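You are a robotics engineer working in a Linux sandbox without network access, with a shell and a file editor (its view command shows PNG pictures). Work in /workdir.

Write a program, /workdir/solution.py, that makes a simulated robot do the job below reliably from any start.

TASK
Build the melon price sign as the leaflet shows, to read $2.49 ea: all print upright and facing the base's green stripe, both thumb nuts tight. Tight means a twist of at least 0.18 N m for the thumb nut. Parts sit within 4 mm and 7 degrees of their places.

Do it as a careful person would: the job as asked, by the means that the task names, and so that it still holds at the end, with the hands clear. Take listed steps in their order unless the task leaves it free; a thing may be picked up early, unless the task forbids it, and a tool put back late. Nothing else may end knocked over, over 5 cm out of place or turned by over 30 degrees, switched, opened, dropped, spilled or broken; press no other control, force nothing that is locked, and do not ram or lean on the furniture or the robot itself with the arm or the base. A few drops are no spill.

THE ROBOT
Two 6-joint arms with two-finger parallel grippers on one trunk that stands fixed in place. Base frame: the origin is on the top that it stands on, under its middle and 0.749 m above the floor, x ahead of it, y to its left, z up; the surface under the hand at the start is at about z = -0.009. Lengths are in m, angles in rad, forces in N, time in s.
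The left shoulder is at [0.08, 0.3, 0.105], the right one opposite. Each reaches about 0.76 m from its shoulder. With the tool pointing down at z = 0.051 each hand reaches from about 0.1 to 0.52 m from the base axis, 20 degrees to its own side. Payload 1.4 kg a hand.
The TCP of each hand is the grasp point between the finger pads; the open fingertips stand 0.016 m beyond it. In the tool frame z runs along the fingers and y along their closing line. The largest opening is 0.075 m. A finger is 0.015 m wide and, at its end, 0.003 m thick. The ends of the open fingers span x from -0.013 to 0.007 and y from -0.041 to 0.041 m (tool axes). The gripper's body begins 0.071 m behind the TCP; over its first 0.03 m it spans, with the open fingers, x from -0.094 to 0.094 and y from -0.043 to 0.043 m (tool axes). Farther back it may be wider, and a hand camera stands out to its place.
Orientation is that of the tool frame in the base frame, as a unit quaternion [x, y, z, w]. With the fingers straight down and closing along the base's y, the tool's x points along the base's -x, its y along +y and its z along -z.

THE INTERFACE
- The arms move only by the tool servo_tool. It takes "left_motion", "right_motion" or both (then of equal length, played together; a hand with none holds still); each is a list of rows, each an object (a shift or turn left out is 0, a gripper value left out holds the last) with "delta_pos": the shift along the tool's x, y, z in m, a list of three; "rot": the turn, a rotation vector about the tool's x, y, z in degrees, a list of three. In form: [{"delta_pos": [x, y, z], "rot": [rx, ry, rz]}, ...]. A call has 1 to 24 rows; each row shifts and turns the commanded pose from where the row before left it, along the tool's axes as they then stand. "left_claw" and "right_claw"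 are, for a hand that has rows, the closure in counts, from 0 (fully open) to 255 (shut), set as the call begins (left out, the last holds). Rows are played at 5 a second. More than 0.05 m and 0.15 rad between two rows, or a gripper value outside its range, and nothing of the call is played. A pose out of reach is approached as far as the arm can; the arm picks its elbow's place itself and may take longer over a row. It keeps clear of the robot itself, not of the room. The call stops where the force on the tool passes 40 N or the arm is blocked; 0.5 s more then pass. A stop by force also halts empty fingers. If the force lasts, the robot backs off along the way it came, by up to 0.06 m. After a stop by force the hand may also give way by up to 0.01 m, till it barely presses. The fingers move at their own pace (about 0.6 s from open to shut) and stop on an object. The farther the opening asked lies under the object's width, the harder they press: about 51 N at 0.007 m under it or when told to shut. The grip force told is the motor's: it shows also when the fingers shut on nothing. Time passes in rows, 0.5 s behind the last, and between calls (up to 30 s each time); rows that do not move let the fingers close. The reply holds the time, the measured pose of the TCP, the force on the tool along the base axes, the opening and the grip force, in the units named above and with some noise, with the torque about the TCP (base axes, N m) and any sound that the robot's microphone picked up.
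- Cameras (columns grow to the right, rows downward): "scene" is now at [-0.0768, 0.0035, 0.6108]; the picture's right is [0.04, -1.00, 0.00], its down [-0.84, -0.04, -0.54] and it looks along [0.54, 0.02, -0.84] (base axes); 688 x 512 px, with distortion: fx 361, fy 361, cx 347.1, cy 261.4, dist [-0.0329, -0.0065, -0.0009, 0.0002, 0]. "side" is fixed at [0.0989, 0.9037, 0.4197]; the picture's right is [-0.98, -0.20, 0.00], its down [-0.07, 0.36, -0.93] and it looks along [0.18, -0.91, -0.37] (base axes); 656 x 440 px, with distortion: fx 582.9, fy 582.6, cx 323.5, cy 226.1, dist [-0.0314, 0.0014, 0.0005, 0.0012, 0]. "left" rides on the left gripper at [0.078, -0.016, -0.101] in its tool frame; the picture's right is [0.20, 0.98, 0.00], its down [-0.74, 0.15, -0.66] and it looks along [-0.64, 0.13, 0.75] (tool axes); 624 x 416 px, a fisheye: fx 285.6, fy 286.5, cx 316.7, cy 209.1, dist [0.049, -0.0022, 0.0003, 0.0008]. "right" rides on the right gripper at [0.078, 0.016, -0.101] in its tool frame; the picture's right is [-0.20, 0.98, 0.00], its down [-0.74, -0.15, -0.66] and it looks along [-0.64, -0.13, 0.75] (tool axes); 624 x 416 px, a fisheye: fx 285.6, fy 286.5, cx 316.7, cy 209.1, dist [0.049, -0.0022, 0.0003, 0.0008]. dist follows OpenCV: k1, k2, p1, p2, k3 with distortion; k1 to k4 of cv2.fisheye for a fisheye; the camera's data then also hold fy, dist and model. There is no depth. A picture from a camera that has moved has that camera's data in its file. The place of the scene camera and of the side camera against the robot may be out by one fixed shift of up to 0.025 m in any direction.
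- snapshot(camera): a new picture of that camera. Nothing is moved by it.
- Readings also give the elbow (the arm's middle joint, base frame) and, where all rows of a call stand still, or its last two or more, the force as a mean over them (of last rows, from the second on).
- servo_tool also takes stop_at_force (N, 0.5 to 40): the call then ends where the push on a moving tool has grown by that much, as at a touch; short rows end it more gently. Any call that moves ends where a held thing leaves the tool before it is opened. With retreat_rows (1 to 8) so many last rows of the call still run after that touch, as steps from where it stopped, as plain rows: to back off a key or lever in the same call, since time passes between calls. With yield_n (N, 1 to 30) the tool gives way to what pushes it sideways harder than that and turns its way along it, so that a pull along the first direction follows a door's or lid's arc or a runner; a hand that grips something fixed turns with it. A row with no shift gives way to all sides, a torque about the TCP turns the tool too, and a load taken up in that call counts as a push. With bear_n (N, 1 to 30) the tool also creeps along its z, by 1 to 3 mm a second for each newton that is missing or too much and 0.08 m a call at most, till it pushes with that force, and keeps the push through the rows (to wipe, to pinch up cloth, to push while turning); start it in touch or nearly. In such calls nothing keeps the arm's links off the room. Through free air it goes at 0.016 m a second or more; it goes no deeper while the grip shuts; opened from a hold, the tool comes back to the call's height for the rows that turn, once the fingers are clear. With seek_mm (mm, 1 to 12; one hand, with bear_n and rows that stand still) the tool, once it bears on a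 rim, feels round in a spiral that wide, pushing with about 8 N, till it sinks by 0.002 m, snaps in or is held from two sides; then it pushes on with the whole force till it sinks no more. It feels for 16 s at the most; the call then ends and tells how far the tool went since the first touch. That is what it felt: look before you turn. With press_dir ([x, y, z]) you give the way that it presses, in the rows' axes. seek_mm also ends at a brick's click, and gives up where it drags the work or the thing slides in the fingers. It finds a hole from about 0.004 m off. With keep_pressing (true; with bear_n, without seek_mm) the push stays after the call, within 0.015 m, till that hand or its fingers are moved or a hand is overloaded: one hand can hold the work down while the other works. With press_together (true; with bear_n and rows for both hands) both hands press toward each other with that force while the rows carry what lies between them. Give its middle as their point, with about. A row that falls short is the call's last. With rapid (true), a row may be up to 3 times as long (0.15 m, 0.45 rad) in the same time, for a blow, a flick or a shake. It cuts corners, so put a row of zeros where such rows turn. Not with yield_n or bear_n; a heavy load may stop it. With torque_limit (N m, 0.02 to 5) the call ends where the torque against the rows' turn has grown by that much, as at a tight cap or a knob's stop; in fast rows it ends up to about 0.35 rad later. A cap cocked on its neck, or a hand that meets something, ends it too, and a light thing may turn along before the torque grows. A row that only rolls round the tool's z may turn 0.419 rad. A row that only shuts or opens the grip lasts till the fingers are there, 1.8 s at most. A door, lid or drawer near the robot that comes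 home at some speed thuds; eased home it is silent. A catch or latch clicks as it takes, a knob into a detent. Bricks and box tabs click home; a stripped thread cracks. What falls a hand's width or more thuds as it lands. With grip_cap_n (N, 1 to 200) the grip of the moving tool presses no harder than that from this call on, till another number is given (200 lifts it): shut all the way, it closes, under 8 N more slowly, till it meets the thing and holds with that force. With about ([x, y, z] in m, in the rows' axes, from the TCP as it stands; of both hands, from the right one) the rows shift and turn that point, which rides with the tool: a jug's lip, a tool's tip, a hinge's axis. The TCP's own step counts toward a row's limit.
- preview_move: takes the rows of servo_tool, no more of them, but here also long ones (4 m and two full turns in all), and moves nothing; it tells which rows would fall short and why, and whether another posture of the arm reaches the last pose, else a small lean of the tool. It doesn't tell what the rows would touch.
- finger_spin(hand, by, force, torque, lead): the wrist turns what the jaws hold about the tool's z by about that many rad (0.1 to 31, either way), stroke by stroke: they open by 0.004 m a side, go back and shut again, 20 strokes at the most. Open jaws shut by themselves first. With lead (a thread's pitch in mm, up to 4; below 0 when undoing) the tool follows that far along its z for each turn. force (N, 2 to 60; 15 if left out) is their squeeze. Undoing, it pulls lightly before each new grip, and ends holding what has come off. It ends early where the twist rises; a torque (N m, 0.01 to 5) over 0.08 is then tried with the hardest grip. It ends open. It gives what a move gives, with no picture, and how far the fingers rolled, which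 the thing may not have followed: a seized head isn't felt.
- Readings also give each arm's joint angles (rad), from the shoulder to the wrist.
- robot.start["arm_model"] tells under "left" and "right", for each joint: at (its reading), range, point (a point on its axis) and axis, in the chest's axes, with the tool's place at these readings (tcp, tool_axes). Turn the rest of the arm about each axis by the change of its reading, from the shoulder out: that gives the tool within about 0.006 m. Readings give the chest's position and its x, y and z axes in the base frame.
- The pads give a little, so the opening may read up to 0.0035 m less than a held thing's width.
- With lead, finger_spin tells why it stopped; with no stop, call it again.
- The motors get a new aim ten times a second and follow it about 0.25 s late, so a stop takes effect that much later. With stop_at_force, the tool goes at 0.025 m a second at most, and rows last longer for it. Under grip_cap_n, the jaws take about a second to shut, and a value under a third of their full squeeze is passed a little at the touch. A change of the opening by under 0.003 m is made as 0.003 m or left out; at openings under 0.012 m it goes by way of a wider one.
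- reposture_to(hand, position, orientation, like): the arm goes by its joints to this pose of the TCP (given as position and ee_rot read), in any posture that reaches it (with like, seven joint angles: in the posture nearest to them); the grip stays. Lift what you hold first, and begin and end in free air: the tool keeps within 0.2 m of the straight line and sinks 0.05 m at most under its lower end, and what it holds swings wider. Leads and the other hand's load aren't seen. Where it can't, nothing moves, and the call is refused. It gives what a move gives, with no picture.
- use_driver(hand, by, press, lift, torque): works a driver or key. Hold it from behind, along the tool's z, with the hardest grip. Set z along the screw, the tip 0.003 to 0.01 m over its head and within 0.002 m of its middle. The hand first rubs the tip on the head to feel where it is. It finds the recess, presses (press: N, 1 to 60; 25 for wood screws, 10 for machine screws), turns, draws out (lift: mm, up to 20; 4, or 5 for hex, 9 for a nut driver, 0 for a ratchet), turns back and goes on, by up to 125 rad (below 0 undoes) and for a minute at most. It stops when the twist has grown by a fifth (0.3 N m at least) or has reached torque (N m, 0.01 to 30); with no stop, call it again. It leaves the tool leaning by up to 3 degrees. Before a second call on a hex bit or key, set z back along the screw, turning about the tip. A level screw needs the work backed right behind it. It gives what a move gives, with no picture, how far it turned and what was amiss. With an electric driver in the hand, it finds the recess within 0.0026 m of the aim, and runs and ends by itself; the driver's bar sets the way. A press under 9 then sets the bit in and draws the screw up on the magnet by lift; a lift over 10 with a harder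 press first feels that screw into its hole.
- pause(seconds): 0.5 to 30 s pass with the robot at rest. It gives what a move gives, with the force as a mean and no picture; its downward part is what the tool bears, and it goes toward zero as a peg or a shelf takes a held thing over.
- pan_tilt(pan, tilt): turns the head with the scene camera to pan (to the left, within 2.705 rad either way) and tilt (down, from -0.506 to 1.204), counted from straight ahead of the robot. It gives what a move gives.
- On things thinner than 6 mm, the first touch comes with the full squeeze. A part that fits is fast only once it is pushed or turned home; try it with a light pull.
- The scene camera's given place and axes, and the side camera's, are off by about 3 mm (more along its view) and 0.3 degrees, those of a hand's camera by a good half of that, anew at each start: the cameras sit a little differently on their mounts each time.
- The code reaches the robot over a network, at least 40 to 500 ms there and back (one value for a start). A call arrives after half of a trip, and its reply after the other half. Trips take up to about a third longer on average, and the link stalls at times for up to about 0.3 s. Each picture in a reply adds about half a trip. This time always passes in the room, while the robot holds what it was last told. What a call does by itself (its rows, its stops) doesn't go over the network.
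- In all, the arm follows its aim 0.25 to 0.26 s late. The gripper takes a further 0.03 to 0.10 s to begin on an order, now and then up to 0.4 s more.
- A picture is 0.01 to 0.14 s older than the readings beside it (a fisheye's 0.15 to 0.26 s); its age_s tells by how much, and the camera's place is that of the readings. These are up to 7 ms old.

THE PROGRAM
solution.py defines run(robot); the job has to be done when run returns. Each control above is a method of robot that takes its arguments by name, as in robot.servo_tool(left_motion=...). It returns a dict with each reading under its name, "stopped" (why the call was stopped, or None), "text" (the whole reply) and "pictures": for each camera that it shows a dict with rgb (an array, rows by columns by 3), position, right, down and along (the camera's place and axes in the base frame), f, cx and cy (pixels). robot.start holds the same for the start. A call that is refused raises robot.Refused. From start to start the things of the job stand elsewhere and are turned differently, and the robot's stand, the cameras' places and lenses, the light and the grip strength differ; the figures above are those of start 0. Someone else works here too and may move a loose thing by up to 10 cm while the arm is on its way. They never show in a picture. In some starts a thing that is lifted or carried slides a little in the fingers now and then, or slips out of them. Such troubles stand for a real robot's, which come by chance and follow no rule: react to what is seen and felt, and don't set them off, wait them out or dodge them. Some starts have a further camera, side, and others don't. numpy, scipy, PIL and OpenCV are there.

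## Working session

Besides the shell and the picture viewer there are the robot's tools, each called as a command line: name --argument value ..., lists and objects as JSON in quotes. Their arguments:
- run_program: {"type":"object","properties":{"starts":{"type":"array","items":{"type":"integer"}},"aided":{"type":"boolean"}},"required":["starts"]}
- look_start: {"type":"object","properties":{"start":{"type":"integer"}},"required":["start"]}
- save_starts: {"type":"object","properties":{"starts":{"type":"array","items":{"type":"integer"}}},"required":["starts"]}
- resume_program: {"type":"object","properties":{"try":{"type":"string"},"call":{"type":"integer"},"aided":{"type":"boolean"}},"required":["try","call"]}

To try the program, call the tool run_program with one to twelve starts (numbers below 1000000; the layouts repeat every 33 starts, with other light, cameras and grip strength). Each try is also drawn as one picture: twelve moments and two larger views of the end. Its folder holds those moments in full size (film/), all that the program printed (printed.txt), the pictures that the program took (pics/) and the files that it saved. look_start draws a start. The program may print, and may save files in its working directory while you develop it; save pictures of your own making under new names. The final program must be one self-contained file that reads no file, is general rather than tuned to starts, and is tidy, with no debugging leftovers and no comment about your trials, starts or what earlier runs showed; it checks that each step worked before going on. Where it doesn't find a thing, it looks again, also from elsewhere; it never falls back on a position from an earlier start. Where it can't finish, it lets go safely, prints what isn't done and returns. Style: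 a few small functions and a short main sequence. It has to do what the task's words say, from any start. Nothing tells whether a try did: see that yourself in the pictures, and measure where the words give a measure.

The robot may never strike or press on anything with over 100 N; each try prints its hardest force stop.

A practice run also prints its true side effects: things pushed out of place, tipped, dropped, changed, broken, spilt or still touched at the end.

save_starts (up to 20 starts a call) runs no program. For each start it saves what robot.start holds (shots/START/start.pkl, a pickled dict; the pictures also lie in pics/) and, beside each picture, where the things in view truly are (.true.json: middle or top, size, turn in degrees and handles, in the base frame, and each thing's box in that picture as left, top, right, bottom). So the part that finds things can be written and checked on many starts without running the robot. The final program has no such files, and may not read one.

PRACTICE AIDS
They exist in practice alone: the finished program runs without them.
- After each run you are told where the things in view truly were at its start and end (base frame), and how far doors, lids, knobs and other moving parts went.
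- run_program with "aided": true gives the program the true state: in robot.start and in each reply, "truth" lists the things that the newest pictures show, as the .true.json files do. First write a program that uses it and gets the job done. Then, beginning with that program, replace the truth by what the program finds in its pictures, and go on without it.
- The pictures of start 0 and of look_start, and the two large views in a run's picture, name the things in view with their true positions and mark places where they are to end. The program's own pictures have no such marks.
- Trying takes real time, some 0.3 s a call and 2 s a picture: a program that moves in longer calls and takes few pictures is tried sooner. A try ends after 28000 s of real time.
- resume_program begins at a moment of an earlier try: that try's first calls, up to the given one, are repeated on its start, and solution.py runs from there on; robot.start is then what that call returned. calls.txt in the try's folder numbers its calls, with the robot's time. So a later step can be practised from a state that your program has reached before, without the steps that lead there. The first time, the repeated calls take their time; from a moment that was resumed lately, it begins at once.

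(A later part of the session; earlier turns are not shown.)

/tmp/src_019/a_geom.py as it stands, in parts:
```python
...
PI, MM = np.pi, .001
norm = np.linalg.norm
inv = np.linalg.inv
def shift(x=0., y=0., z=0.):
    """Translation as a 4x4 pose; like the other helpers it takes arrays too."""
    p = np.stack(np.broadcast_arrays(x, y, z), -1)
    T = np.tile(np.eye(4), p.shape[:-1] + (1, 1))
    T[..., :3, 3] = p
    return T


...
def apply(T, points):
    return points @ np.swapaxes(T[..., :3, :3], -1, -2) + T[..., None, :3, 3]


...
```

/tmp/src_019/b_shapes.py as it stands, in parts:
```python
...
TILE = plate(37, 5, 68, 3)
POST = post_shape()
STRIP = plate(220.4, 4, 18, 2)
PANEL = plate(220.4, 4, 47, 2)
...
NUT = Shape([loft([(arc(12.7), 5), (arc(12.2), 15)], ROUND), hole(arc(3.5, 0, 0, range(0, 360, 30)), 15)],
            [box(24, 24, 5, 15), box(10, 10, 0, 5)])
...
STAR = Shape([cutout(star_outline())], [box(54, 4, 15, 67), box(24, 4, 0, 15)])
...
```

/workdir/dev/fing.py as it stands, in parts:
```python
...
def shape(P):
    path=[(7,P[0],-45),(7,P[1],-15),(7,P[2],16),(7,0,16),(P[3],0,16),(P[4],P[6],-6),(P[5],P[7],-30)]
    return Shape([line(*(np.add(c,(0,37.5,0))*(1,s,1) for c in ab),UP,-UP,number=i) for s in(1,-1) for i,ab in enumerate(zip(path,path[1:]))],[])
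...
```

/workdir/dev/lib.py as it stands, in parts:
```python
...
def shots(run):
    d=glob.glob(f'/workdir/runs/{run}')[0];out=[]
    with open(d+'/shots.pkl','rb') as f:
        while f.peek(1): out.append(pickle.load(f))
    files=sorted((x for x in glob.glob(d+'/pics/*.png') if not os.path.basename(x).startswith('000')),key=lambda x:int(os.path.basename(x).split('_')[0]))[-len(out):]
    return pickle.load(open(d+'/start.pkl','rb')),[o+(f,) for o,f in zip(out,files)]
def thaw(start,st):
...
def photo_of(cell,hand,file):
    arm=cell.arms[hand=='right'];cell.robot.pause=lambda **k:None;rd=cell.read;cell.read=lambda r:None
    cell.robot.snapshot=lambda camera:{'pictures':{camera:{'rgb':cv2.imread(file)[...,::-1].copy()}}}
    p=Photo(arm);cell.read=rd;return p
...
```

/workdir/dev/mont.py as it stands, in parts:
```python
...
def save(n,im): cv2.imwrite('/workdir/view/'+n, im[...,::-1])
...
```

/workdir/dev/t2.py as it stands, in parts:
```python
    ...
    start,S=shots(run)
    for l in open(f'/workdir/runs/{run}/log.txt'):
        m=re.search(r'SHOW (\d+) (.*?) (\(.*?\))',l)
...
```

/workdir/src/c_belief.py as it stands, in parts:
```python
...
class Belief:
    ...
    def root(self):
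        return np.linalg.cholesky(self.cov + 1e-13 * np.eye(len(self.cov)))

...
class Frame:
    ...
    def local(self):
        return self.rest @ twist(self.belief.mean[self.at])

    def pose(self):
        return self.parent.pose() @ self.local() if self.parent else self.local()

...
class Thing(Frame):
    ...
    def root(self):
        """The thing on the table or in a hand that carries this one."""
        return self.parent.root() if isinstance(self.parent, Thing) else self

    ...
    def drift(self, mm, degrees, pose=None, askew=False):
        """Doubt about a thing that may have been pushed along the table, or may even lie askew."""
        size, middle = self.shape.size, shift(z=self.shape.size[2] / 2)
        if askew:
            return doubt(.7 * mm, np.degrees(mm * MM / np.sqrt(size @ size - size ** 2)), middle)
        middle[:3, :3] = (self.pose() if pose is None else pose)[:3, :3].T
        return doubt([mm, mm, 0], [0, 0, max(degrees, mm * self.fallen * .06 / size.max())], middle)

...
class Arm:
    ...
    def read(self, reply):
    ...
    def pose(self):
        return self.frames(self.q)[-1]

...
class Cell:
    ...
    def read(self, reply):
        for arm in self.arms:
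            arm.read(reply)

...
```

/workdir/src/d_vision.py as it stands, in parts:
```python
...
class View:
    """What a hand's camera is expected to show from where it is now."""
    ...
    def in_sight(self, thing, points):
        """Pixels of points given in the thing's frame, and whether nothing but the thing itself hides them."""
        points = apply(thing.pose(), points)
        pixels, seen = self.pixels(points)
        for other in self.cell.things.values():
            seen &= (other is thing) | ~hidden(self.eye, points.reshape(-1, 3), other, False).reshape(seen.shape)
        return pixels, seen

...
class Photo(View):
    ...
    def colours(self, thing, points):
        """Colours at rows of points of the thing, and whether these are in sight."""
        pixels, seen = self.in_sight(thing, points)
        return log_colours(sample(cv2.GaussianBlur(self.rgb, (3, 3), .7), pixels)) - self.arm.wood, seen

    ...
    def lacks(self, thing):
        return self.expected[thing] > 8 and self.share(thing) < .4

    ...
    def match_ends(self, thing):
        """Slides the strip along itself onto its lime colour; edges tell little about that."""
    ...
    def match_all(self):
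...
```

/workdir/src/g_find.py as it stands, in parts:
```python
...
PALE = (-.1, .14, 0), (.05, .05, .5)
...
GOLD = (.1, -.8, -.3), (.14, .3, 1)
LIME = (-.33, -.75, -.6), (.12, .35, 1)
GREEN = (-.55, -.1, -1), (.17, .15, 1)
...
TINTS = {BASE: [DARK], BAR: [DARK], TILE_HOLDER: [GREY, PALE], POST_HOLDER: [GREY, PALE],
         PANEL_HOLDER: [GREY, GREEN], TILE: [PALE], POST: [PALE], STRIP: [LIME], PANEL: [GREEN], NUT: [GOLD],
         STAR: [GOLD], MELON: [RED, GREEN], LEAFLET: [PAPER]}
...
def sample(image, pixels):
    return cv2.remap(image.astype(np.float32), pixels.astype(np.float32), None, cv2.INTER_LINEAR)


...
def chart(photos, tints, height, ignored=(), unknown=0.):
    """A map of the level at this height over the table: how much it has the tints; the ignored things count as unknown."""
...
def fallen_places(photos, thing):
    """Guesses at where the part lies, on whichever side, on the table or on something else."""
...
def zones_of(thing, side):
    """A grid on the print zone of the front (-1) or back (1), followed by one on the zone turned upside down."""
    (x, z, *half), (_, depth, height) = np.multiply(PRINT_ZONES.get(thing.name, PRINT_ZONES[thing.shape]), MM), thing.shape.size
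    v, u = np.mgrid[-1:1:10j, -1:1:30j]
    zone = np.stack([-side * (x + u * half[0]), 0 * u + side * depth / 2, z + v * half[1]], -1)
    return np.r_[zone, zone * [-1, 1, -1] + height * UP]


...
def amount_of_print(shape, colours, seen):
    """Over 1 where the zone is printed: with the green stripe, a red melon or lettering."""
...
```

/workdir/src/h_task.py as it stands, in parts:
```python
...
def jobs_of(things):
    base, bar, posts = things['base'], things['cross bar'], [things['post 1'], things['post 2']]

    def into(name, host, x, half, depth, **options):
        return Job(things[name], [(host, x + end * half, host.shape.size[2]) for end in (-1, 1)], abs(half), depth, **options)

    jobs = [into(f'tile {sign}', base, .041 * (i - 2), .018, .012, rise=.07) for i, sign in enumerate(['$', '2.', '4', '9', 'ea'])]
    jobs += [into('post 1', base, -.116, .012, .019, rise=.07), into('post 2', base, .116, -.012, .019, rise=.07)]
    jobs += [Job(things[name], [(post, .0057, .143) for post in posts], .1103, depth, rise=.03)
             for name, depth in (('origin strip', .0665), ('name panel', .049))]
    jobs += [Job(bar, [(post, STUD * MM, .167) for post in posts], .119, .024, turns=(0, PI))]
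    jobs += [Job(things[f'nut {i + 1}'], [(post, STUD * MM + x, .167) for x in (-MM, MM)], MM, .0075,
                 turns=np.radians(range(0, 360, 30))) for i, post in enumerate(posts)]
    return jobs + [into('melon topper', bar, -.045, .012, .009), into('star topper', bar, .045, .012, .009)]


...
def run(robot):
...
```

```bash
cd /workdir && cat src/e_motion.py src/f_plan.py; ls runs | tail -22
```

```text
# ---------------------------------------------------------------- moving without touching

PARK = np.array([0, -.6, 1.45, 1.48, 0, 0])
ESCAPE = np.array([.025, .06, .12])
MAST = np.vstack([beads((0, 0, 10), (0, 0, 50), 58, 2), beads((-5, 0, 110), (-130, 0, 600), 35, 10)])


class Room:
    """All that an arm must keep clear of. Spared things are left out; postures are those of the other arm."""

    def __init__(self, arm, spared=(), postures=None):
        self.arm, self.load = arm, arm.held()
        solids = arm.cell.solids([self.load, *spared])
        self.poses, self.halves = inv([T for T, _ in solids]), np.array([half for _, half in solids])
        other = arm.other()
        groups = other.balls(other.q, 0)[:1]
        for q in [other.q] if postures is None else postures:
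            groups += [(centres, radii + .012 * (radii > .03)) for centres, radii in other.balls(q, other.opening)[1:]]
        self.posts = np.vstack([MAST, np.column_stack(joined(groups))])

    def gaps(self, centres, radii):
        """Clearance of each ball from the surroundings."""
        gap = ball_gaps(centres, radii, self.posts[:, :3], self.posts[:, 3])
        points = np.ascontiguousarray(centres.reshape(-1, 3).T)
        for T, half in zip(self.poses, self.halves):
            outside = np.maximum(np.abs(T[:3, :3] @ points + T[:3, 3:]) - half[:, None], 0)
            gap = np.minimum(gap, np.sqrt((outside ** 2).sum(0)).reshape(gap.shape) - radii)
        return gap

    def check(self, q, opening, loaded=False):
        """Centres and clearances of the arm's balls, for a list of readings q."""
        groups = self.arm.balls(q, opening)
        if loaded and self.load:
            points = self.load.shape.points
            groups.append((apply(self.arm.frames(q)[-1] @ self.load.local(), points), np.full(len(points), .002)))
        (centres, radii), outer = joined(groups[1:]), joined(groups[4:])
        gap = self.gaps(centres, radii)
        own = gap[:, -len(outer[1]):]
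        np.minimum(own, ball_gaps(*outer, *joined(groups[:3])) + .005, out=own)
        return centres, gap

    def clearance(self, q, opening, loaded=False):
        return self.check(q, opening, loaded)[1].min(1) if len(q) else np.zeros(0)


def joined(groups):
    return np.concatenate([c for c, _ in groups], -2), np.concatenate([r for _, r in groups])


def ball_gaps(centres, radii, others, other_radii):
    square = ((centres ** 2).sum(-1)[..., None] + (others ** 2).sum(-1)[..., None, :]
              - 2 * centres @ np.swapaxes(others, -1, -2))
    return (np.sqrt(np.abs(square)) - other_radii).min(-1) - radii


def route(arm, goal):
    """A joint path to the goal that keeps a margin, which may shrink only toward its two ends."""
    room, random = Room(arm), arm.cell.random
    end_centres, end_gaps = room.check(np.array([arm.q, goal]), arm.opening, True)
    end_margins = end_gaps - .3 * np.abs(end_gaps) - .001

    def free(a, b, margin=.025, growth=.15):
        for step in (.2, .025):
            q = np.linspace(a, b, int(np.abs(b - a).max() / step) + 3)
            centres, gaps = room.check(q, arm.opening, True)
            away = norm(centres[:, None] - end_centres, axis=-1)
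            if wrist_radius(q).min() < .04 or (gaps < np.minimum(margin, (end_margins + growth * away).min(1))).any():
                return False
        return True

    if end_gaps[1].min() < -.004:
        return []
    if free(arm.q, goal):
        return [goal]
    trees = [[[arm.q]], [[goal]]]
    for tree in trees:
        T = arm.frames(tree[0][0])[-1]
        for way_out in (T @ shift(z=-ESCAPE), shift(z=ESCAPE) @ T, T @ shift(ESCAPE, 0, -ESCAPE), T @ shift(-ESCAPE, 0, -ESCAPE)):
            path = tree[0]
            for via in np.clip(arm.joints(way_out), LOW, HIGH):
                if free(path[-1], via, growth=.06):
                    path = path + [via]
                    tree.append(path)
    for attempt in range(500):
        caution, boldness = (.025 - attempt * 3e-5, .15 - attempt * 2e-4), min(1, .15 + attempt / 80)
        via = arm.q + np.clip(random.uniform(-.3, 1.3), 0, 1) * (goal - arm.q)
        via[1:5] += random.uniform(0, boldness) * (PARK - via)[1:5]
        via = np.clip(via + random.normal(0, .4 * boldness * random.random(), 6), LOW + .03, HIGH - .03)
        reached = []
        for tree in trees:
            nearest = sorted(tree, key=lambda path: norm(path[-1] - via))[:3]
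            reached.append(next((path + [via] for path in nearest if free(path[-1], via, *caution)), None))
            tree += filter(None, reached[-1:])
        if all(reached):
            rest, path = reached[0] + reached[1][-2::-1], []
            while len(rest) > 1:
                rest = rest[next(k for k in range(len(rest) - 1, 0, -1) if k == 1 or free(rest[0], rest[k])):]
                path.append(rest[0])
            return path
    return []


def reach(arm, q):
    """Goes to the readings q if there is a free way; tells whether there was."""
    for load in filter(None, [arm.held(), arm.other().held()]):
        load.loosen(load.slide(2, 1))
    for _ in range(2):
        path = route(arm, np.clip(q, LOW, HIGH))
        if not path:
            return False
        arm.bias *= .3
        if arm.drive(path[:-1] + [np.clip(path[-1] + lead(arm, path[-1] - [arm.q, *path][-2]), LOW, HIGH)]):
            break
    return True


def travel(arm, q):
    if not reach(arm, q):
        raise Setback(f'no free way for the {arm.hand} arm')


def lead(arm, step):
    """How far the command must run ahead for the joints to make this step against their friction."""
    return FRICTION * np.clip(step / .002, -1, 1) + arm.bias


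def make_way(arm, postures):
    """Parks the arm high up and clear of the postures that the other arm is going to take."""
    parks = PARK + np.outer([0, .5, 1, -.5, 1.4], [SIDE[arm.hand], 0, 0, 0, 0, 0])
    parks[:, 5] = 0 if arm.held() else arm.q[5]
    theirs = joined([group for q in postures for group in arm.other().balls(q, .075)])
    room = np.minimum(ball_gaps(*joined(arm.balls(parks, .075)[2:]), *theirs).min(1), .09)
    order = np.argsort((Room(arm, postures=[]).clearance(parks, .075) < .03) - room, kind='stable')
    return any(np.abs(arm.q - q).max() < .1 or reach(arm, q) for q in parks[order])


def park_both(cell):
    """Parks the arms in whichever order they get past each other."""
    for arm in 2 * cell.arms:
        make_way(arm, [arm.other().q])


def open_to(arm, opening):
    """Sets the opening of the empty hand, after withdrawing it if something is near the fingers."""
    if abs(arm.opening - opening) < .002:
        return
    if min(Room(arm).clearance(arm.q[None], w)[0] for w in np.linspace(arm.opening, opening, 4)) < .005:
        if not make_way(arm, [arm.other().q]):
            raise Setback(f'no room to open the {arm.hand} hand')
    arm.grip(opening)


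def steer(arm, T, pace=.4):
    """Moves the tool in a straight line to a pose close by."""
    move, ahead = untwist(inv(arm.pose()) @ T), lead(arm, arm.joints(T) - arm.q)
    shares = np.linspace(0, 1, int(max(norm(move[:3]) / .015, norm(move[3:]) / .13)) + 2)[1:]
    arm.drive([np.clip(arm.joints(arm.pose() @ twist(move * u)) + ahead, LOW, HIGH) for u in shares], pace)


def learn(arm, T, gain=.4):
    """Remembers by how much the joints fell short of the tool pose T."""
    arm.bias = np.clip(arm.bias + gain * (arm.joints(T) - arm.q), -.015, .015)


def settle(arm, target, tolerance=.001, tries=4):
    """Steers until the tool is at the pose that target() gives."""
    for _ in range(tries):
        error = untwist(inv(arm.pose()) @ target())
        if norm(error[:3]) + .03 * norm(error[3:]) < tolerance:
            break
        steer(arm, target())
        learn(arm, target())


# ---------------------------------------------------------------- choosing grasps

RETREATS = np.array([[side, 0, -back, *lean, 0] for back in (.025, .045, .07, .1) for side in (0, -.035, .035)
                     for lean in ((0, 0), (0, .2), (0, -.2), (0, .4), (0, -.4), (.25, 0), (-.25, 0))])
WAYS_OUT = np.array([[PAD @ twist(share * retreat) @ inv(PAD) for share in (.2, .5, .75, 1)] for retreat in RETREATS])
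STANDOFF = shift(z=-.04)
LIFT = .035
SPARE = .018
GRIP_SPOTS = {
    TILE: [(0, 54, 0), (-7, 55, .4), (7, 55, .4), (0, 34, 1), (0, 17, 1)],
    POST: [(0, 125, .2), (0, 95, 0), (0, 60, .2), (0, 25, 1)],
    STRIP: [(x, z, .5 * (x == 0) + (z - 8) / 4) for x in (-45, 0, 45) for z in (8, 11, 15)] + [(-85, 12, 2), (85, 12, 2)],
    PANEL: [(x, z, .5 * (x == 0) + (z > 26)) for x in (-45, 0, 45) for z in (26, 37)],
    BAR: [(0, 9, 0), (-50, 9, .8), (50, 9, .8), (-85, 9, 3), (85, 9, 3), (-50, 3, 2), (50, 3, 2)],
    NUT: [(0, 10, 0)],
    MELON: [(0, 28, 0), (0, 35, .3), (0, 20, .3), (-20, 34, 1), (20, 34, 1), (0, 12, 1)],
    STAR: [(0, 40, 0), (-15, 40, .7), (15, 40, .7), (0, 52, .3), (0, 24, .3), (0, 13, 1)]}
EDGE_SPOTS = {TILE: [(0, 20), (0, 48)], STRIP: [(-30, 9), (30, 9)], PANEL: [(-30, 23.5), (30, 23.5)], BAR: [(0, 6)],
              MELON: [(0, 42)], STAR: [(0, 39.5)], POST: [], NUT: []}
LEANS = PAD @ turn('x', np.array([0, .2, -.2, .4, -.4, .6, -.6])) @ inv(PAD)


def pinches_of(shape):
    """Where the pads may meet on the part, as (frame with y along the closing line, gripped width, cost)."""
    faces = [(np.eye(4), shape.size[1])]
    faces += [(turn('z', PI / 2), shape.size[0])] * (shape is POST)
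    faces += [(turn('z', a), shape.size[0]) for a in np.radians(range(20, 180, 20))] * (shape is NUT)
    edges, span = (turn('x', PI / 2), shape.size[2]) if shape.size[0] > .1 else (turn('z', PI / 2), shape.size[0])
    return ([(shift(x * MM, 0, z * MM) @ face, width, cost) for x, z, cost in GRIP_SPOTS[shape] for face, width in faces]
            + [(shift(x * MM, y, z * MM) @ edges, span, 4 + 300 * abs(y)) for x, z in EDGE_SPOTS[shape] for y in (-.006, 0, .006)])


def grasps_of(shape):
    """Tool poses in the part's frame, with the gripped width and a cost for each."""
    found = [(pinch @ turn('z', flip) @ turn('y', tilt) @ DOWN @ inv(PAD), width, cost)
             for pinch, width, cost in pinches_of(shape) for flip in (0, PI)
             for tilt in np.radians(np.r_[-45:46:5, 52.5:100:7.5, -52.5:-100:-7.5, 120:241:20])]
    poses, widths, costs = map(np.array, zip(*found))
    body = np.vstack([balls for link, balls in arm_balls('left', 0)[:-4] if link == 6])
    outside = np.abs(apply(poses, body[:, :3])[:, :, None] - shape.boxes[:, :3]) - shape.boxes[:, 3:]
    fits = (norm(np.maximum(outside, 0), axis=-1).min(-1) - body[:, 3]).min(-1) > .004
    return poses[fits], widths[fits], costs[fits]


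def strain(room, stages):
    """Cost of each grasp from joint limits and clearance over stages (tool poses, openings); inf if it can't be."""
    joints = [room.arm.joints(tools) for tools, _ in stages]
    spare = np.min([slack(q) for q in joints], 0)
    cost = np.where(spare > .025, (np.maximum(.2 - spare, 0) / .1) ** 2, np.inf)
    cost += (np.maximum(np.abs(joints[0][:, 4]) - .8, 0) / .4) ** 2 + (np.maximum(.8 - joints[0][:, 2], 0) / .3) ** 2
    gap = np.full(len(cost), .008)
    for q, (_, openings) in zip(joints, stages):
        for opening in np.unique(openings):
            some = np.isfinite(cost) & (openings == opening) & (gap > .001)
            gap[some] = np.minimum(gap[some], room.clearance(q[some], opening))
    return np.where(gap > .001, cost + ((.008 - gap) / .004) ** 2, np.inf)


def handling_cost(arm, part, way, poses, widths):
    """Cost of each grasp for taking the part along a way of poses, the last of which is a wish only."""
    room, tools = Room(arm, [part], postures=[]), way[0] @ poses
    stages = [(T @ poses, widths) for T in way[:-1]] + [(tools @ T, widths + SPARE) for T in shift(z=[0, -.012])]
    wishes = [(way[-1] @ poses, widths), (tools @ STANDOFF, widths + SPARE)]
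    return strain(room, stages) + np.minimum(strain(room, wishes), 6) / 2 + np.arccos(np.clip(-tools[:, 2, 2], -1, 1)) ** 2


def way_out(arm, tool):
    """Stops, in the frame of a tool pose, on a free straight line to where the hand is well clear of everything."""
    q = arm.joints(tool @ WAYS_OUT)
    gap = Room(arm).clearance(q.reshape(-1, 6), arm.opening).reshape(len(q), -1)
    worth = np.minimum(gap[:, -1], .025) + 4 * np.minimum(gap.min(1), .006) + np.minimum(slack(q).min(1), .03)
    return WAYS_OUT[np.argmax(worth - np.abs(RETREATS) @ [.1, 0, .04, .02, .005, 0])]


def above(arm, T, low, high):
    """The tool pose T raised as far as the arm can within the limits."""
    tools = shift(z=np.linspace(high, low, 8)) @ T
    q = arm.joints(tools[:-1])
    return tools[np.argmax(np.r_[(slack(q) > .02) & (Room(arm).clearance(q, arm.opening) > .002), True])]


def meeting_places(cell):
    """Poses between the arms at which a part might change hands."""
    places = shift(*cell.random.uniform([.24, -.08, .2], [.4, .08, .38], (700, 3)).T)
    places[:, :3, :3] = Rotation.random(700, random_state=1).as_matrix()
    return places


def hand_over_costs(arms, poses, widths, places):
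    """Cost of a hand-over between each left and each right grasp, and the joint slack of each at each place."""
    hands, spare = [], []
    for arm, tools, width in zip(arms, poses, widths):
        balls = np.array([np.vstack([b for link, b in arm_balls(arm.hand, w + .004) if link == 6]) for w in width])
        hands.append((apply(tools, balls[..., :3]), balls[0, :, 3] + .25 * np.maximum(-balls[0, :, 2], 0)))
        q = arm.joints(places @ tools[:, None])
        spare.append(np.minimum(slack(q), np.minimum(1.4 - np.abs(q[..., 4]), q[..., 2] - .5)))
    gap = np.array([ball_gaps(*hands[1], centres, hands[0][1]).min(1) for centres in hands[0][0]])
    chances = (spare[0] > .2).astype(float) @ (spare[1] > .2).T
    cost = 7 + (np.maximum(.02 - gap, 0) / .007) ** 2 + 10 / (chances + 1)
    return np.where((gap > .005) & (chances > 3), cost, np.inf), spare


def pick_costs(job, poses, widths):
    """Cost of each grasp for each arm to pick the part up; for a part far off it chooses a job.lean of the hand."""
    part = job.part
    way_up = shift(z=np.array([.003, .022 if part.shape is POST else .015, LIFT])) @ part.pose()
    options = []
    for lean in LEANS[:1 if isinstance(part.parent, Thing) else None]:
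        costs = np.array([handling_cost(arm, part, way_up, poses @ lean, widths) for arm in part.cell.arms])
        options.append((np.sort(costs, None)[3] + 10 * abs(lean[1, 2]), lean, costs))
    _, job.lean, costs = min(options, key=first)
    return costs


def plan(cell, job):
    """The cheapest chain of (arm, grasp, width) from where the part is to its seat; it also chooses job.turn."""
    part, (poses, widths, costs) = job.part, grasps_of(job.part.shape)
    if part.parent in cell.arms:
        poses, widths, costs = np.r_[poses, [inv(part.local())]], np.r_[widths, part.parent.opening], np.r_[costs, 0]
        begin = np.full((2, len(poses)), np.inf)
        begin[cell.arms.index(part.parent), -1] = 0
    else:
        begin = pick_costs(job, poses, widths) + costs
    finish = [[handling_cost(arm, part, job.way() @ turn('z', a), poses, widths) for a in job.turns] for arm in cell.arms]
    turns, finish = np.argmin(finish, 1), np.min(finish, 1) + costs
    cost, chain = (begin + finish).min(), [np.unravel_index(np.argmin(begin + finish), begin.shape)]
    for allowance in (7, 18, 20, 24, 30) * (part.shape is not NUT):
        if cost > begin.min() + finish.min() + allowance:
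            cost, chain = min((cost, chain), chain_of_hands(cell, (poses, widths, costs), begin, finish, job.chain))
    if part.shape in (NUT, BAR) and cost > begin.min() + finish.min() + 25 * (1 + job.relays):
        side, k = np.unravel_index(np.argmin(begin), begin.shape)
        return [(cell.arms[side], poses[k], widths[k]), cell.table]
    if not np.isfinite(cost):
        raise Setback(f'no grasp for the {part.name}')
    job.turn, job.chain, job.cost = job.turns[turns[chain[-1]]], [k for _, k in chain[1:]], cost
    return [(cell.arms[side], poses[k], widths[k]) for side, k in chain]


def chain_of_hands(cell, grasps, begin, finish, favourites):
    """Shortest way over hand-overs among some of the grasps; returns its cost and a list of (side, grasp number)."""
    poses, widths, costs = grasps
    chosen = [np.unique([*np.argsort(begin[side])[:60], *np.argsort(finish[side])[:60], *favourites,
                         *np.argsort((1 + costs) * cell.random.random(len(poses)))[:90]]) for side in (0, 1)]
    across = hand_over_costs(cell.arms, [poses[k] for k in chosen], [widths[k] for k in chosen], meeting_places(cell))[0]
    nodes = [(side, k) for side in (0, 1) for k in chosen[side]]
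    steps, n = np.full((len(nodes),) * 2, np.inf), len(across)
    steps[:n, n:], steps[n:, :n] = across + costs[chosen[1]] / 2, across.T + costs[chosen[0]] / 2
    last = to_go = np.array([finish[node] for node in nodes])
    for _ in range(3):
        to_go = np.minimum(to_go, (steps + to_go).min(1))
    chain = [np.argmin([begin[node] for node in nodes] + to_go)]
    while to_go[chain[-1]] < last[chain[-1]]:
        chain.append(np.argmin(steps[chain[-1]] + to_go))
    return begin[nodes[chain[0]]] + to_go[chain[0]], [nodes[i] for i in chain]


def viewpoints(arm, focus, postures=None, distances=(.14, .4)):
    """Readings at which the arm is well clear and its camera has the point in view."""
    random, count = arm.cell.random, 9000
    cameras = np.tile(np.eye(4), (count, 1, 1))
    cameras[:, :3, :3] = Rotation.from_quat(random.normal(size=(count, 4))).as_matrix()
    aside = turn('y', random.uniform(-.6, .6, count)) @ turn('x', random.uniform(-.5, -.1, count))
    q = arm.joints(shift(*focus) @ cameras @ shift(z=-random.uniform(*distances, count)) @ aside @ inv(arm.camera.local()))
    q = q[(slack(q) > .08) & (np.abs(q[:, 4]) < 1.2) & (q[:, 2] > .5) & (links(arm.hand, q)[-1][:, 2, 3] > .06)]
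    return q[Room(arm, postures=postures).clearance(q, .075) > .025]


def doubt_after(arm, q, things, wanted):
    """Variance left in the wanted combinations of numbers after a picture of things from the readings q."""
    here, arm.q = arm.q, q
    *_, numbers, _, H = View(arm).edges(things)
    arm.q = here
    cov = 9 * arm.cell.belief.cov + 1e-7 * np.eye(H.shape[1])
    information = inv(cov) + H.T / (.2 + .06 * np.bincount(numbers)[numbers]) @ H
    return np.trace(wanted @ np.linalg.solve(information, wanted.T))


def take_view(arm, things, focus, wanted, postures=None):
    """Moves the empty hand to where its camera tells most about the wanted numbers, if it can get there."""
    choices = viewpoints(arm, focus, postures)
    eyes = (arm.frames(choices)[-1] @ arm.camera.local())[:, :3, 3] - focus
    eyes /= norm(eyes, axis=1)[:, None]
    edge_on = (np.abs(eyes @ things[0].pose()[:3, 1]) < .35) & (things[0].shape.size[0] > .1)
    choices = choices[(eyes[:, 2] > .3) & (~edge_on | (np.sum(~edge_on & (eyes[:, 2] > .3)) < 3))][:60]
    open_to(arm, .075)
    return any(reach(arm, q) for q in sorted(choices, key=lambda q: doubt_after(arm, q, things, wanted))[:4])


def point_sway(frame, point):
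    """How a point of the room that rides on the frame shifts with the uncertain numbers."""
    return (adjoint(shift(*-point)) @ frame.sway())[:3]
017_start20
017_start4
017_start8
018_start100
018_start102
018_start104
018_start106
018_start108
018_start114
019_start101
019_start102
019_start103
019_start104
019_start105
019_start106
019_start107
019_start108
019_start109
019_start114
020_start107
021_start107
022_start107
```

```bash
cd /workdir && ./ed <<'E'
@@ g sub
PAPER = (-.12, .17, 0), (.07, .07, 3)
==
WHITE = (-.13, .19, .55), (.06, .07, .25)
PAPER = (-.12, .17, 0), (.07, .07, 3)
@@ g sub
TILE: [PALE], POST: [PALE], STRIP: [LIME], PANEL: [GREEN], NUT: [GOLD],
         STAR: [GOLD],
==
TILE: [WHITE, PALE], POST: [WHITE, PALE], STRIP: [LIME], PANEL: [GREEN],
         NUT: [GOLD], STAR: [GOLD],
@@ g sub
chart(photos, TINTS[shape], height, alike, .35 * thing.fallen)
==
chart(photos, [WHITE] if shape in (TILE, POST) else TINTS[shape], height, alike, .35 * thing.fallen)
E
cd dev && time python f2.py "019_start101:tile ea:160:348,-286,24" "019_start105:tile \$:200:481,-93,-3" "019_start105:post 1:330:272,393,6" "019_start114:cross bar:335:192,-169,15" "019_start107:origin strip:217"
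```

```text
colour [-13.  18.  53. -13.  17.  50. -15.  18.  57.]
019_start105:tile $:200:481,-93,-3 14 True 13s [(5, array([93., 93., 84., 84.,  0.])), (4, array([196., 196., 196., 188.,   0.]))] [479. -91.  -5.] [  -0. -100.    0.]
colour [-13.  17.  67. -13.  18.  66. -13.  18.  67.]
019_start101:tile ea:160:348,-286,24 14 True 13s [(4, array([86., 85., 85.,  0.])), (4, array([203., 203., 202., 202.,   0.]))] [ 347. -280.   21.] [  -0. -100.   -0.]
colour [-14.  23.  54. -14.  22.  53.  -4.   6. -30.]
019_start105:post 1:330:272,393,6 14 True 42s [(40, array([94., 91., 90., 83., 79., 78.])), (25, array([218., 213., 213., 213., 209., 209.]))] [268. 395.   4.] [-100.   -0.    0.]
colour [   3.   -4. -152.    4.   -3. -156.   -6.   20.  -83.]
019_start114:cross bar:335:192,-169,15 14 True 51s [(34, array([94., 94., 93., 93.,  0.])), (15, array([207., 207., 207., 207., 206.,   0.]))] [ 155. -201.    8.] [   1. -100.  -10.]
colour [-33. -36. -26. -35. -55. -43.   0.   3. -33.]
019_start107:origin strip:217 14 True 24s [(7, array([95., 95., 94., 78., 75., 75.])), (8, array([207., 207., 206., 206., 180., 180.]))] [ 226. -470.    9.] [  -0. -100.   -0.]
real	1m22.740s
user	2m20.907s
sys	0m4.563s
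```

View /workdir/view/g.png

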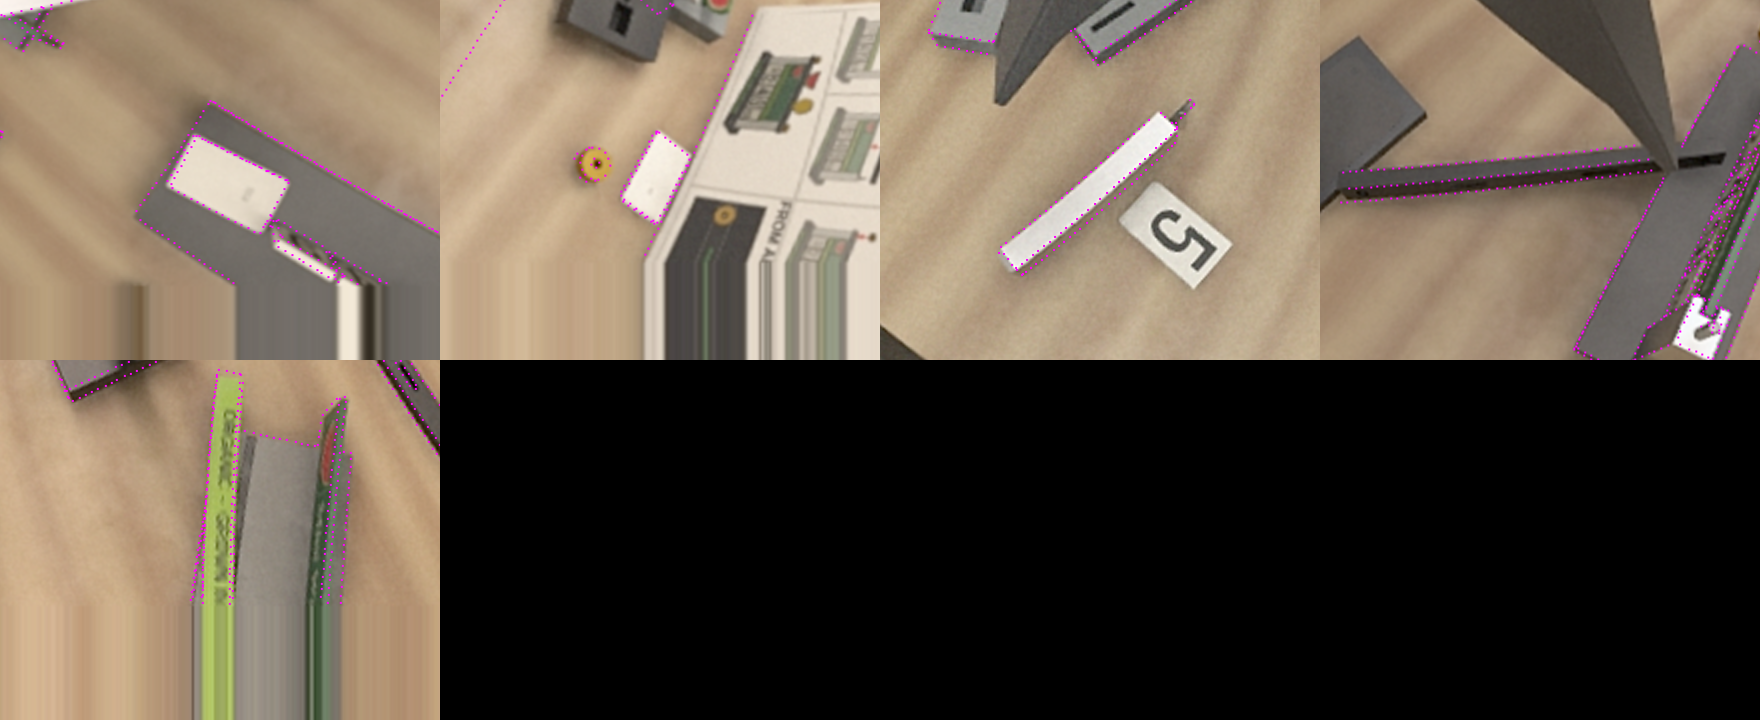

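```bash
cd /workdir && ./ed <<'E'
@@ g sub
        guesses = [(cell.table, thing.local(), thing.drift(2, 1))] + thing.homes + fallen_places(photos, thing)
==
        slides = shift(np.arange(-.06, .061, .01) if thing.shape.size[0] > .1 else np.zeros(1))
        guesses = [(cell.table, T, thing.drift(3, 1, askew=True)) for T in thing.local() @ slides]
        guesses += thing.homes + fallen_places(photos, thing)
E
cat > dev/faces.py <<'E'
from lib import *
np.set_printoptions(precision=1)
# print amounts on the best front and back views of each printed part in a run
NAMES=['base','tile $','tile 2.','tile 4','tile 9','tile ea','origin strip','name panel','melon topper','star topper']
def one(run):
    start,S=shots(run);best={}
    for n,(h,st,tr,f) in enumerate(S):
        if n<17 or n%2: continue
        cell=thaw(start,st);v=None;eye=cell.arms[h=='right'].camera.pose()[:3,3]
        for name in NAMES:
            t=cell.things[name];e=apply(inv(t.pose()),eye)[0];side=np.sign(e[1]);d=abs(e[1])/norm(e)**2
            if name=='origin strip' and t.parent.__class__ is Thing and t.root().name!='base' or name=='origin strip' and t.parent is cell.table or (name=='base' and n<30): continue
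            if d>best.get((name,side),(.3,))[0]:
                v=v or View(cell.arms[h=='right'])
                w=d*v.in_sight(t,zones_of(t,side))[1].mean()**3
                if w>best.get((name,side),(.3,))[0]: best[name,side]=(w,n)
    can=np.zeros((66,1300,3),np.uint8);out=run[4:]
    for (name,side),(w,n) in sorted(best.items()):
        h,st,tr,f=S[n];cell=thaw(start,st);p=photo_of(cell,h,f).match_all();t=cell.things[name]
        c,seen=p.colours(t,zones_of(t,side));a=[amount_of_print(t.shape,*z) for z in zip(np.split(c,2),np.split(seen,2))]
        im=cv2.resize(sample(p.rgb,p.in_sight(t,zones_of(t,side))[0]).astype(np.uint8),(60,60));x=(2*NAMES.index(name)+int(side>0))*64;can[:60,x:x+60]=im
        out+=' %s%s %.1f/%.1f'%(name.split()[0 if 'topper' in name else -1][:5] if side<0 else '','F' if side<0 else 'b',*a)
    print(out,flush=True);return can
from multiprocessing import Pool
save('g.png',np.vstack(Pool(2).map(one,[os.path.basename(x) for x in sorted(glob.glob('/workdir/runs/'+sys.argv[1]))],1)))
E
cd dev && time python f2.py "019_start114:cross bar:335:192,-169,15" "019_start107:origin strip:217" && time python faces.py "019_start10[23689]"
```

```text
colour [-34. -43. -31. -37. -57. -34.   2.   2. -39.]
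019_start107:origin strip:217 14 True 28s [(7, array([95., 95., 94., 78., 75., 75.])), (20, array([208., 208., 207., 207., 206., 206.]))] [ 226. -468.    9.] [  0. -99. -13.]
colour [   2.   -4. -152.    4.   -2. -156.   -5.   19.  -84.]
019_start114:cross bar:335:192,-169,15 14 True 54s [(34, array([94., 94., 93., 93.,  0.])), (27, array([208., 207., 207., 207., 207., 207.]))] [ 161. -193.    8.] [   2. -100.  -10.]
start102 baseF 5.5/5.5 b 0.0/0.0 melonF 3.3/0.3 b 0.0/0.0 panelF 3.1/0.0 b 0.0/0.0 stripF 1.4/0.4 b 0.2/0.2 starF 2.9/2.3 b 1.7/0.8 $F 5.4/0.4 b 0.2/0.4 2.F 1.0/0.4 b 0.1/0.5 4F 10.9/0.5 b 0.1/0.2 9F 12.3/0.3 b 0.1/0.4 eaF 12.1/0.3 b 0.7/0.3
start103 baseF 5.1/5.1 b 0.0/0.0 melonF 3.3/0.3 b 0.0/0.0 panelF 3.3/0.0 b 0.0/0.0 stripF 1.6/0.4 b 0.3/0.3 starF 1.5/1.1 b 0.2/0.6 $F 4.1/0.2 b 0.2/0.7 2.F 5.8/0.4 b 0.4/0.6 4F 10.5/0.5 b 0.2/0.4 9F 12.0/0.4 b 0.1/0.4 eaF 10.6/0.1 b 0.5/0.3
start106 baseF 5.2/5.2 b 0.0/0.0 melonF 3.3/0.4 b 0.0/0.0 panelF 3.3/0.0 b 0.0/0.0 stripF 2.7/1.5 b 0.6/0.8 starF 3.0/2.8 b 0.8/1.0 $F 5.1/0.3 b 0.3/0.7 2.F 6.5/0.5 b 0.3/0.7 4F 9.7/0.5 b 0.3/0.7 9F 14.7/0.6 b 0.3/0.7 eaF 9.6/0.3 b 0.7/0.3
start108 baseF 0.2/0.2 b 0.0/0.0 melonF 3.3/0.4 b 0.0/0.0 panelF 3.2/0.0 b 0.0/0.0 stripF 2.1/0.7 b 0.1/0.2 starF 1.8/1.5 $F 7.9/0.7 b 0.3/0.5 2.F 7.4/0.4 b 0.1/0.4 4F 11.3/0.5 b 0.2/0.6 9F 12.7/0.7 b 1.4/0.5 eaF 12.7/0.1 b 0.5/0.1
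start109 baseF 5.8/5.8 b 0.0/0.0 melonF 3.3/0.4 b 0.0/0.0 panelF 3.3/0.0 b 0.0/0.0 stripF 0.5/0.2 b 0.4/0.4 starF 1.8/1.5 $F 8.6/0.5 b 0.3/0.5 2.F 6.6/0.4 b 0.3/0.5 4F 8.5/0.8 b 0.3/0.6 9F 13.6/0.7 b 0.8/0.6 eaF 11.4/0.4 b 0.7/1.1
real	0m55.711s
user	1m18.878s
sys	0m3.689s

real	1m0.188s
user	1m35.258s
sys	0m1.180s
```

View /workdir/view/g.png

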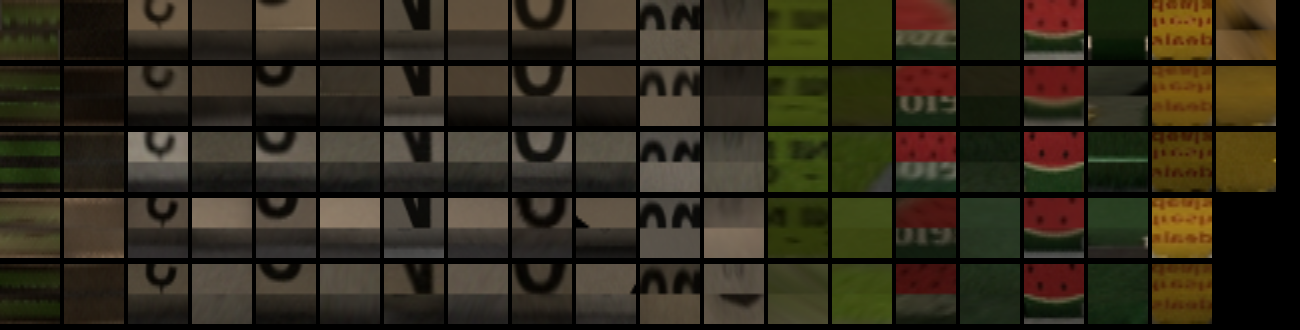

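```bash
cd /workdir && grep -h -A1 "FACE" runs/01[789]_*/log.txt | grep -v "^--" | paste - - | cut -c1-110 | head -70; grep -n "def read_face" -A32 runs/019_start102/*.py 2>/dev/null | head -5; ls runs/019_start102
```

```text
 118 FACE base 1.00 3.94 1.00 0.96	 118 stripe 0.00 [ -36.7  -65.2 -125.5]
 955 FACE origin strip 1.00 4.69 1.00 0.96	 955 ink 0.24589904
 108 FACE base -1.00 3.49 1.00 0.92	 108 stripe 0.00 [   3.2   -6.5 -169.4]
 107 FACE base 1.00 3.21 0.92 0.69	 107 stripe 0.00 [   0.9   -0.1 -167.5]
 836 FACE origin strip -1.00 1.93 0.81 1.00	 836 ink 0.17648809
 121 FACE base -1.00 4.08 0.99 0.95	 121 stripe 0.01 [  -2.1    1.2 -144.6]
 883 FACE origin strip 1.00 4.30 1.00 0.94	 883 ink 0.0966547
  98 FACE base 1.00 4.20 0.97 0.96	  98 stripe 0.00 [ -36.7  -64.9 -153.2]
 659 FACE origin strip -1.00 4.74 1.00 0.70	 659 ink 0.049540155
1524 FACE origin strip 1.00 4.56 0.91 0.55	1524 ink 0.2206101
 106 FACE base 1.00 4.00 1.00 0.99	 106 stripe 0.00 [ -40.5  -75.7 -139.9]
 851 FACE origin strip 1.00 5.08 1.00 0.94	 851 ink 0.028443148
 112 FACE base -1.00 3.83 0.92	 112 stripe 0.49
 108 FACE base 1.00 3.31 0.97	 108 stripe 0.00
 976 FACE origin strip -1.00 2.77 0.85	 976 ink 0.2009351
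 114 FACE base 1.00 3.16 0.89	 114 stripe 0.51
1026 FACE origin strip 1.00 5.03 0.65	1026 ink 0.029094279
 104 FACE base 1.00 3.04 0.80	 104 stripe 0.51
 776 FACE origin strip -1.00 2.90 0.76	 776 ink 0.19122608
 101 FACE base -1.00 5.02 0.98	 101 stripe 0.00
 121 FACE base -1.00 4.17 0.93	 121 stripe 0.00
 983 FACE origin strip 1.00 4.13 0.86	 983 ink 0.07519221
 101 FACE base -1.00 4.17 0.23	 101 SETBACK the base is not where it was
 205 FACE base 1.00 3.97 0.93	 205 stripe 0.00
 852 FACE origin strip -1.00 2.04 0.89	 852 ink 0.23122418
 968 FACE origin strip -1.00 1.80 0.97	 968 ink 0.21188092
1094 FACE origin strip -1.00 1.78 0.36	1094 SETBACK the origin strip is not where it was
1186 FACE origin strip -1.00 2.05 0.26	1186 SETBACK the origin strip is not where it was
1278 FACE origin strip -1.00 2.10 0.47	1278 ink 0.107744396
  98 FACE base -1.00 5.16 0.97	  98 stripe 0.46
 707 FACE origin strip -1.00 4.64 0.71	 707 ink 0.025601685
 114 FACE base 1.00 3.82 0.82	 114 stripe 0.00
1179 FACE origin strip 1.00 2.49 0.91	1179 ink 0.17728768
 104 FACE base -1.00 4.05 0.97	 104 stripe 0.49
 898 FACE origin strip 1.00 4.00 0.95	 898 ink 0.030027106
1128 FACE origin strip 1.00 5.23 0.88	1128 ink 0.02825877
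1344:def read_face(cell, thing, sides=(-1, 1)):
1345-    """Looks at a face of the thing from close by; returns which face, its colours and what of it was in sight."""
1346-    views = [view for arm in cell.arms if not arm.held() for view in face_views(arm, thing, sides) if view[0] > .3]
1347-    for worth, arm, q, side in sorted(views, key=first, reverse=True)[:6]:
1348-        open_to(arm, .075)
calls.txt
film
film.png
log.txt
pics
printed.txt
shots.pkl
solution.py
start.pkl
```

```bash
cd /workdir && cat > dev/faces2.py <<'E'
from lib import *
# rectified faces of base and strip in the FACE pictures of all runs, and in later pictures of good runs
def face(t,side,nx,nz):
    w,d,h=t.shape.size;v,u=np.mgrid[1:-1:nz*1j,-1:1:nx*1j]
    return np.stack([-side*u*w/2,0*u+side*d/2,h/2+v*h/2],-1)
def one(run):
    try: start,S=shots(run)
    except Exception: return []
    L=open(f'/workdir/runs/{run}/log.txt').read().split('\n');out=[]
    for i,l in enumerate(L):
        if ' FACE ' in l:
            n=int([x for x in L[:i] if '  pic ' in x][-1].split()[2])-1;name='base' if 'base' in l else 'origin strip'
            h,st,tr,f=S[n];cell=thaw(start,st);p=photo_of(cell,h,f).match_all();t=cell.things[name]
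            if name!='base': p.match_ends(t)
            if p.lacks(t): continue
            e=apply(inv(t.pose()),p.eye)[0];side=np.sign(e[1]);F=face(t,side,int(t.shape.size[0]*1000)+1,int(t.shape.size[2]*1000)+1)
            c,seen=p.colours(t,zones_of(t,side));a=[amount_of_print(t.shape,*z) for z in zip(np.split(c,2),np.split(seen,2))]
            out.append((run,name,abs(e[1])/norm(e)**2,a,sample(p.rgb,p.in_sight(t,F)[0]).astype(np.uint8),*p.colours(t,F)))
    return out
from multiprocessing import Pool
R=sum(Pool(2).map(one,[os.path.basename(x) for x in sorted(glob.glob('/workdir/runs/01[6789]_*'))],1),[])
pickle.dump(R,open('faces.pkl','wb'))
can=np.zeros((560,1200,3),np.uint8);y={'base':0,'origin strip':0}
for run,name,w,a,im,c,seen in R:
    k=y[name];y[name]+=1;x=0 if name=='base' else 600;im=(255*(im/255.)**.6).astype(np.uint8);im[~seen]//=2
    can[k*26:k*26+im.shape[0],x:x+im.shape[1]]=im;cv2.putText(can,'%s %.1f  %.1f/%.1f'%(run,w,*a),(x+290,k*26+16),0,.5,(255,255,255))
save('g.png',can)
E
cd dev && time python faces2.py
```

```text
real	0m12.330s
user	0m18.965s
sys	0m2.258s
```

View /workdir/view/g.png

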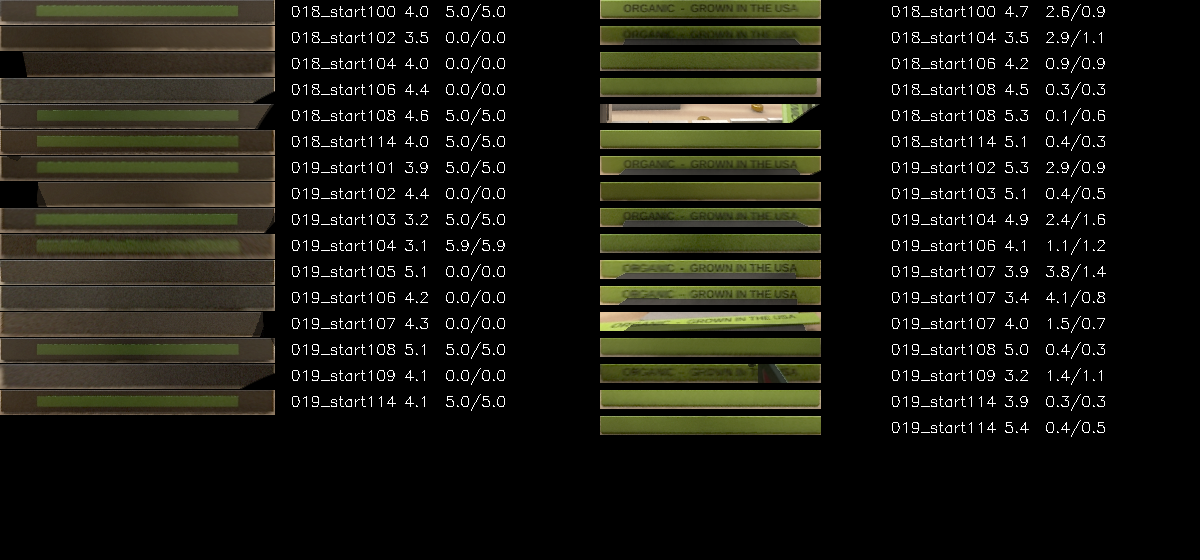

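```bash
cd /workdir && cat > dev/faces3.py <<'E'
from lib import *
# many rectified faces of all printed parts in good runs
NAMES=['base','tile $','tile 2.','tile 4','tile 9','tile ea','origin strip','name panel','melon topper','star topper']
def face(t,side):
    w,d,h=t.shape.size;z,x=np.mgrid[0:int(h*1000)+1,-int(w*500):int(w*500)+1]*MM
    return np.stack([-side*x,0*x+side*d/2,z],-1)
def one(run):
    start,S=shots(run);best=collections.defaultdict(list);out=[]
    for n,(h,st,tr,f) in enumerate(S):
        if n<17 or n%3: continue
        cell=thaw(start,st);v=None;eye=cell.arms[h=='right'].camera.pose()[:3,3]
        for name in NAMES:
            t=cell.things[name];e=apply(inv(t.pose()),eye)[0];side=np.sign(e[1]);d=abs(e[1])/norm(e)**2
            if name=='origin strip' and t.parent.__class__ is Thing and t.root().name!='base' or name=='origin strip' and t.parent is cell.table or (name=='base' and n<30): continue
            if d>2:
                v=v or View(cell.arms[h=='right'])
                w=d*v.in_sight(t,face(t,side)[2:-2:3,2:-2:3])[1].mean()**3
                if w>1: best[name,side].append((w,n))
    for (name,side),L in sorted(best.items()):
        L=sorted(L)[::-1]
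        for w,n in L[::max(1,len(L)//4)][:5]:
            h,st,tr,f=S[n];cell=thaw(start,st);p=photo_of(cell,h,f).match_all();t=cell.things[name];F=face(t,side)
            out.append((run,name,side,w,sample(p.rgb,p.in_sight(t,F)[0]).astype(np.uint8),*p.colours(t,F)))
    return out
from multiprocessing import Pool
R=sum(Pool(2).map(one,[os.path.basename(x) for x in sorted(glob.glob('/workdir/runs/019_start10[23689]'))],1),[])
pickle.dump(R,open('faces3.pkl','wb'));print(len(R))
can=np.zeros((420,1400,3),np.uint8);x={-1:0,1:0}
for name in NAMES[1:6]+NAMES[8:]+NAMES[6:8]:
  for side in (-1,1):
    L=[r for r in R if r[1]==name and r[2]==side]
    if not L: continue
    r=max(L,key=lambda r:r[3]*r[6].mean()**3);im=cv2.resize((255*(r[4][::-1]/255.)**.6).astype(np.uint8),None,fx=2,fy=2);y=int(side>0)*150;can[y:y+im.shape[0],x[-1]:x[-1]+im.shape[1]]=im[:,:1400-x[-1]]
  x[-1]+=(im.shape[1]//20+1)*20
save('g.png',can[:300])
E
cd dev && time python faces3.py
```

```text
232
real	1m22.448s
user	2m23.494s
sys	0m0.881s
```

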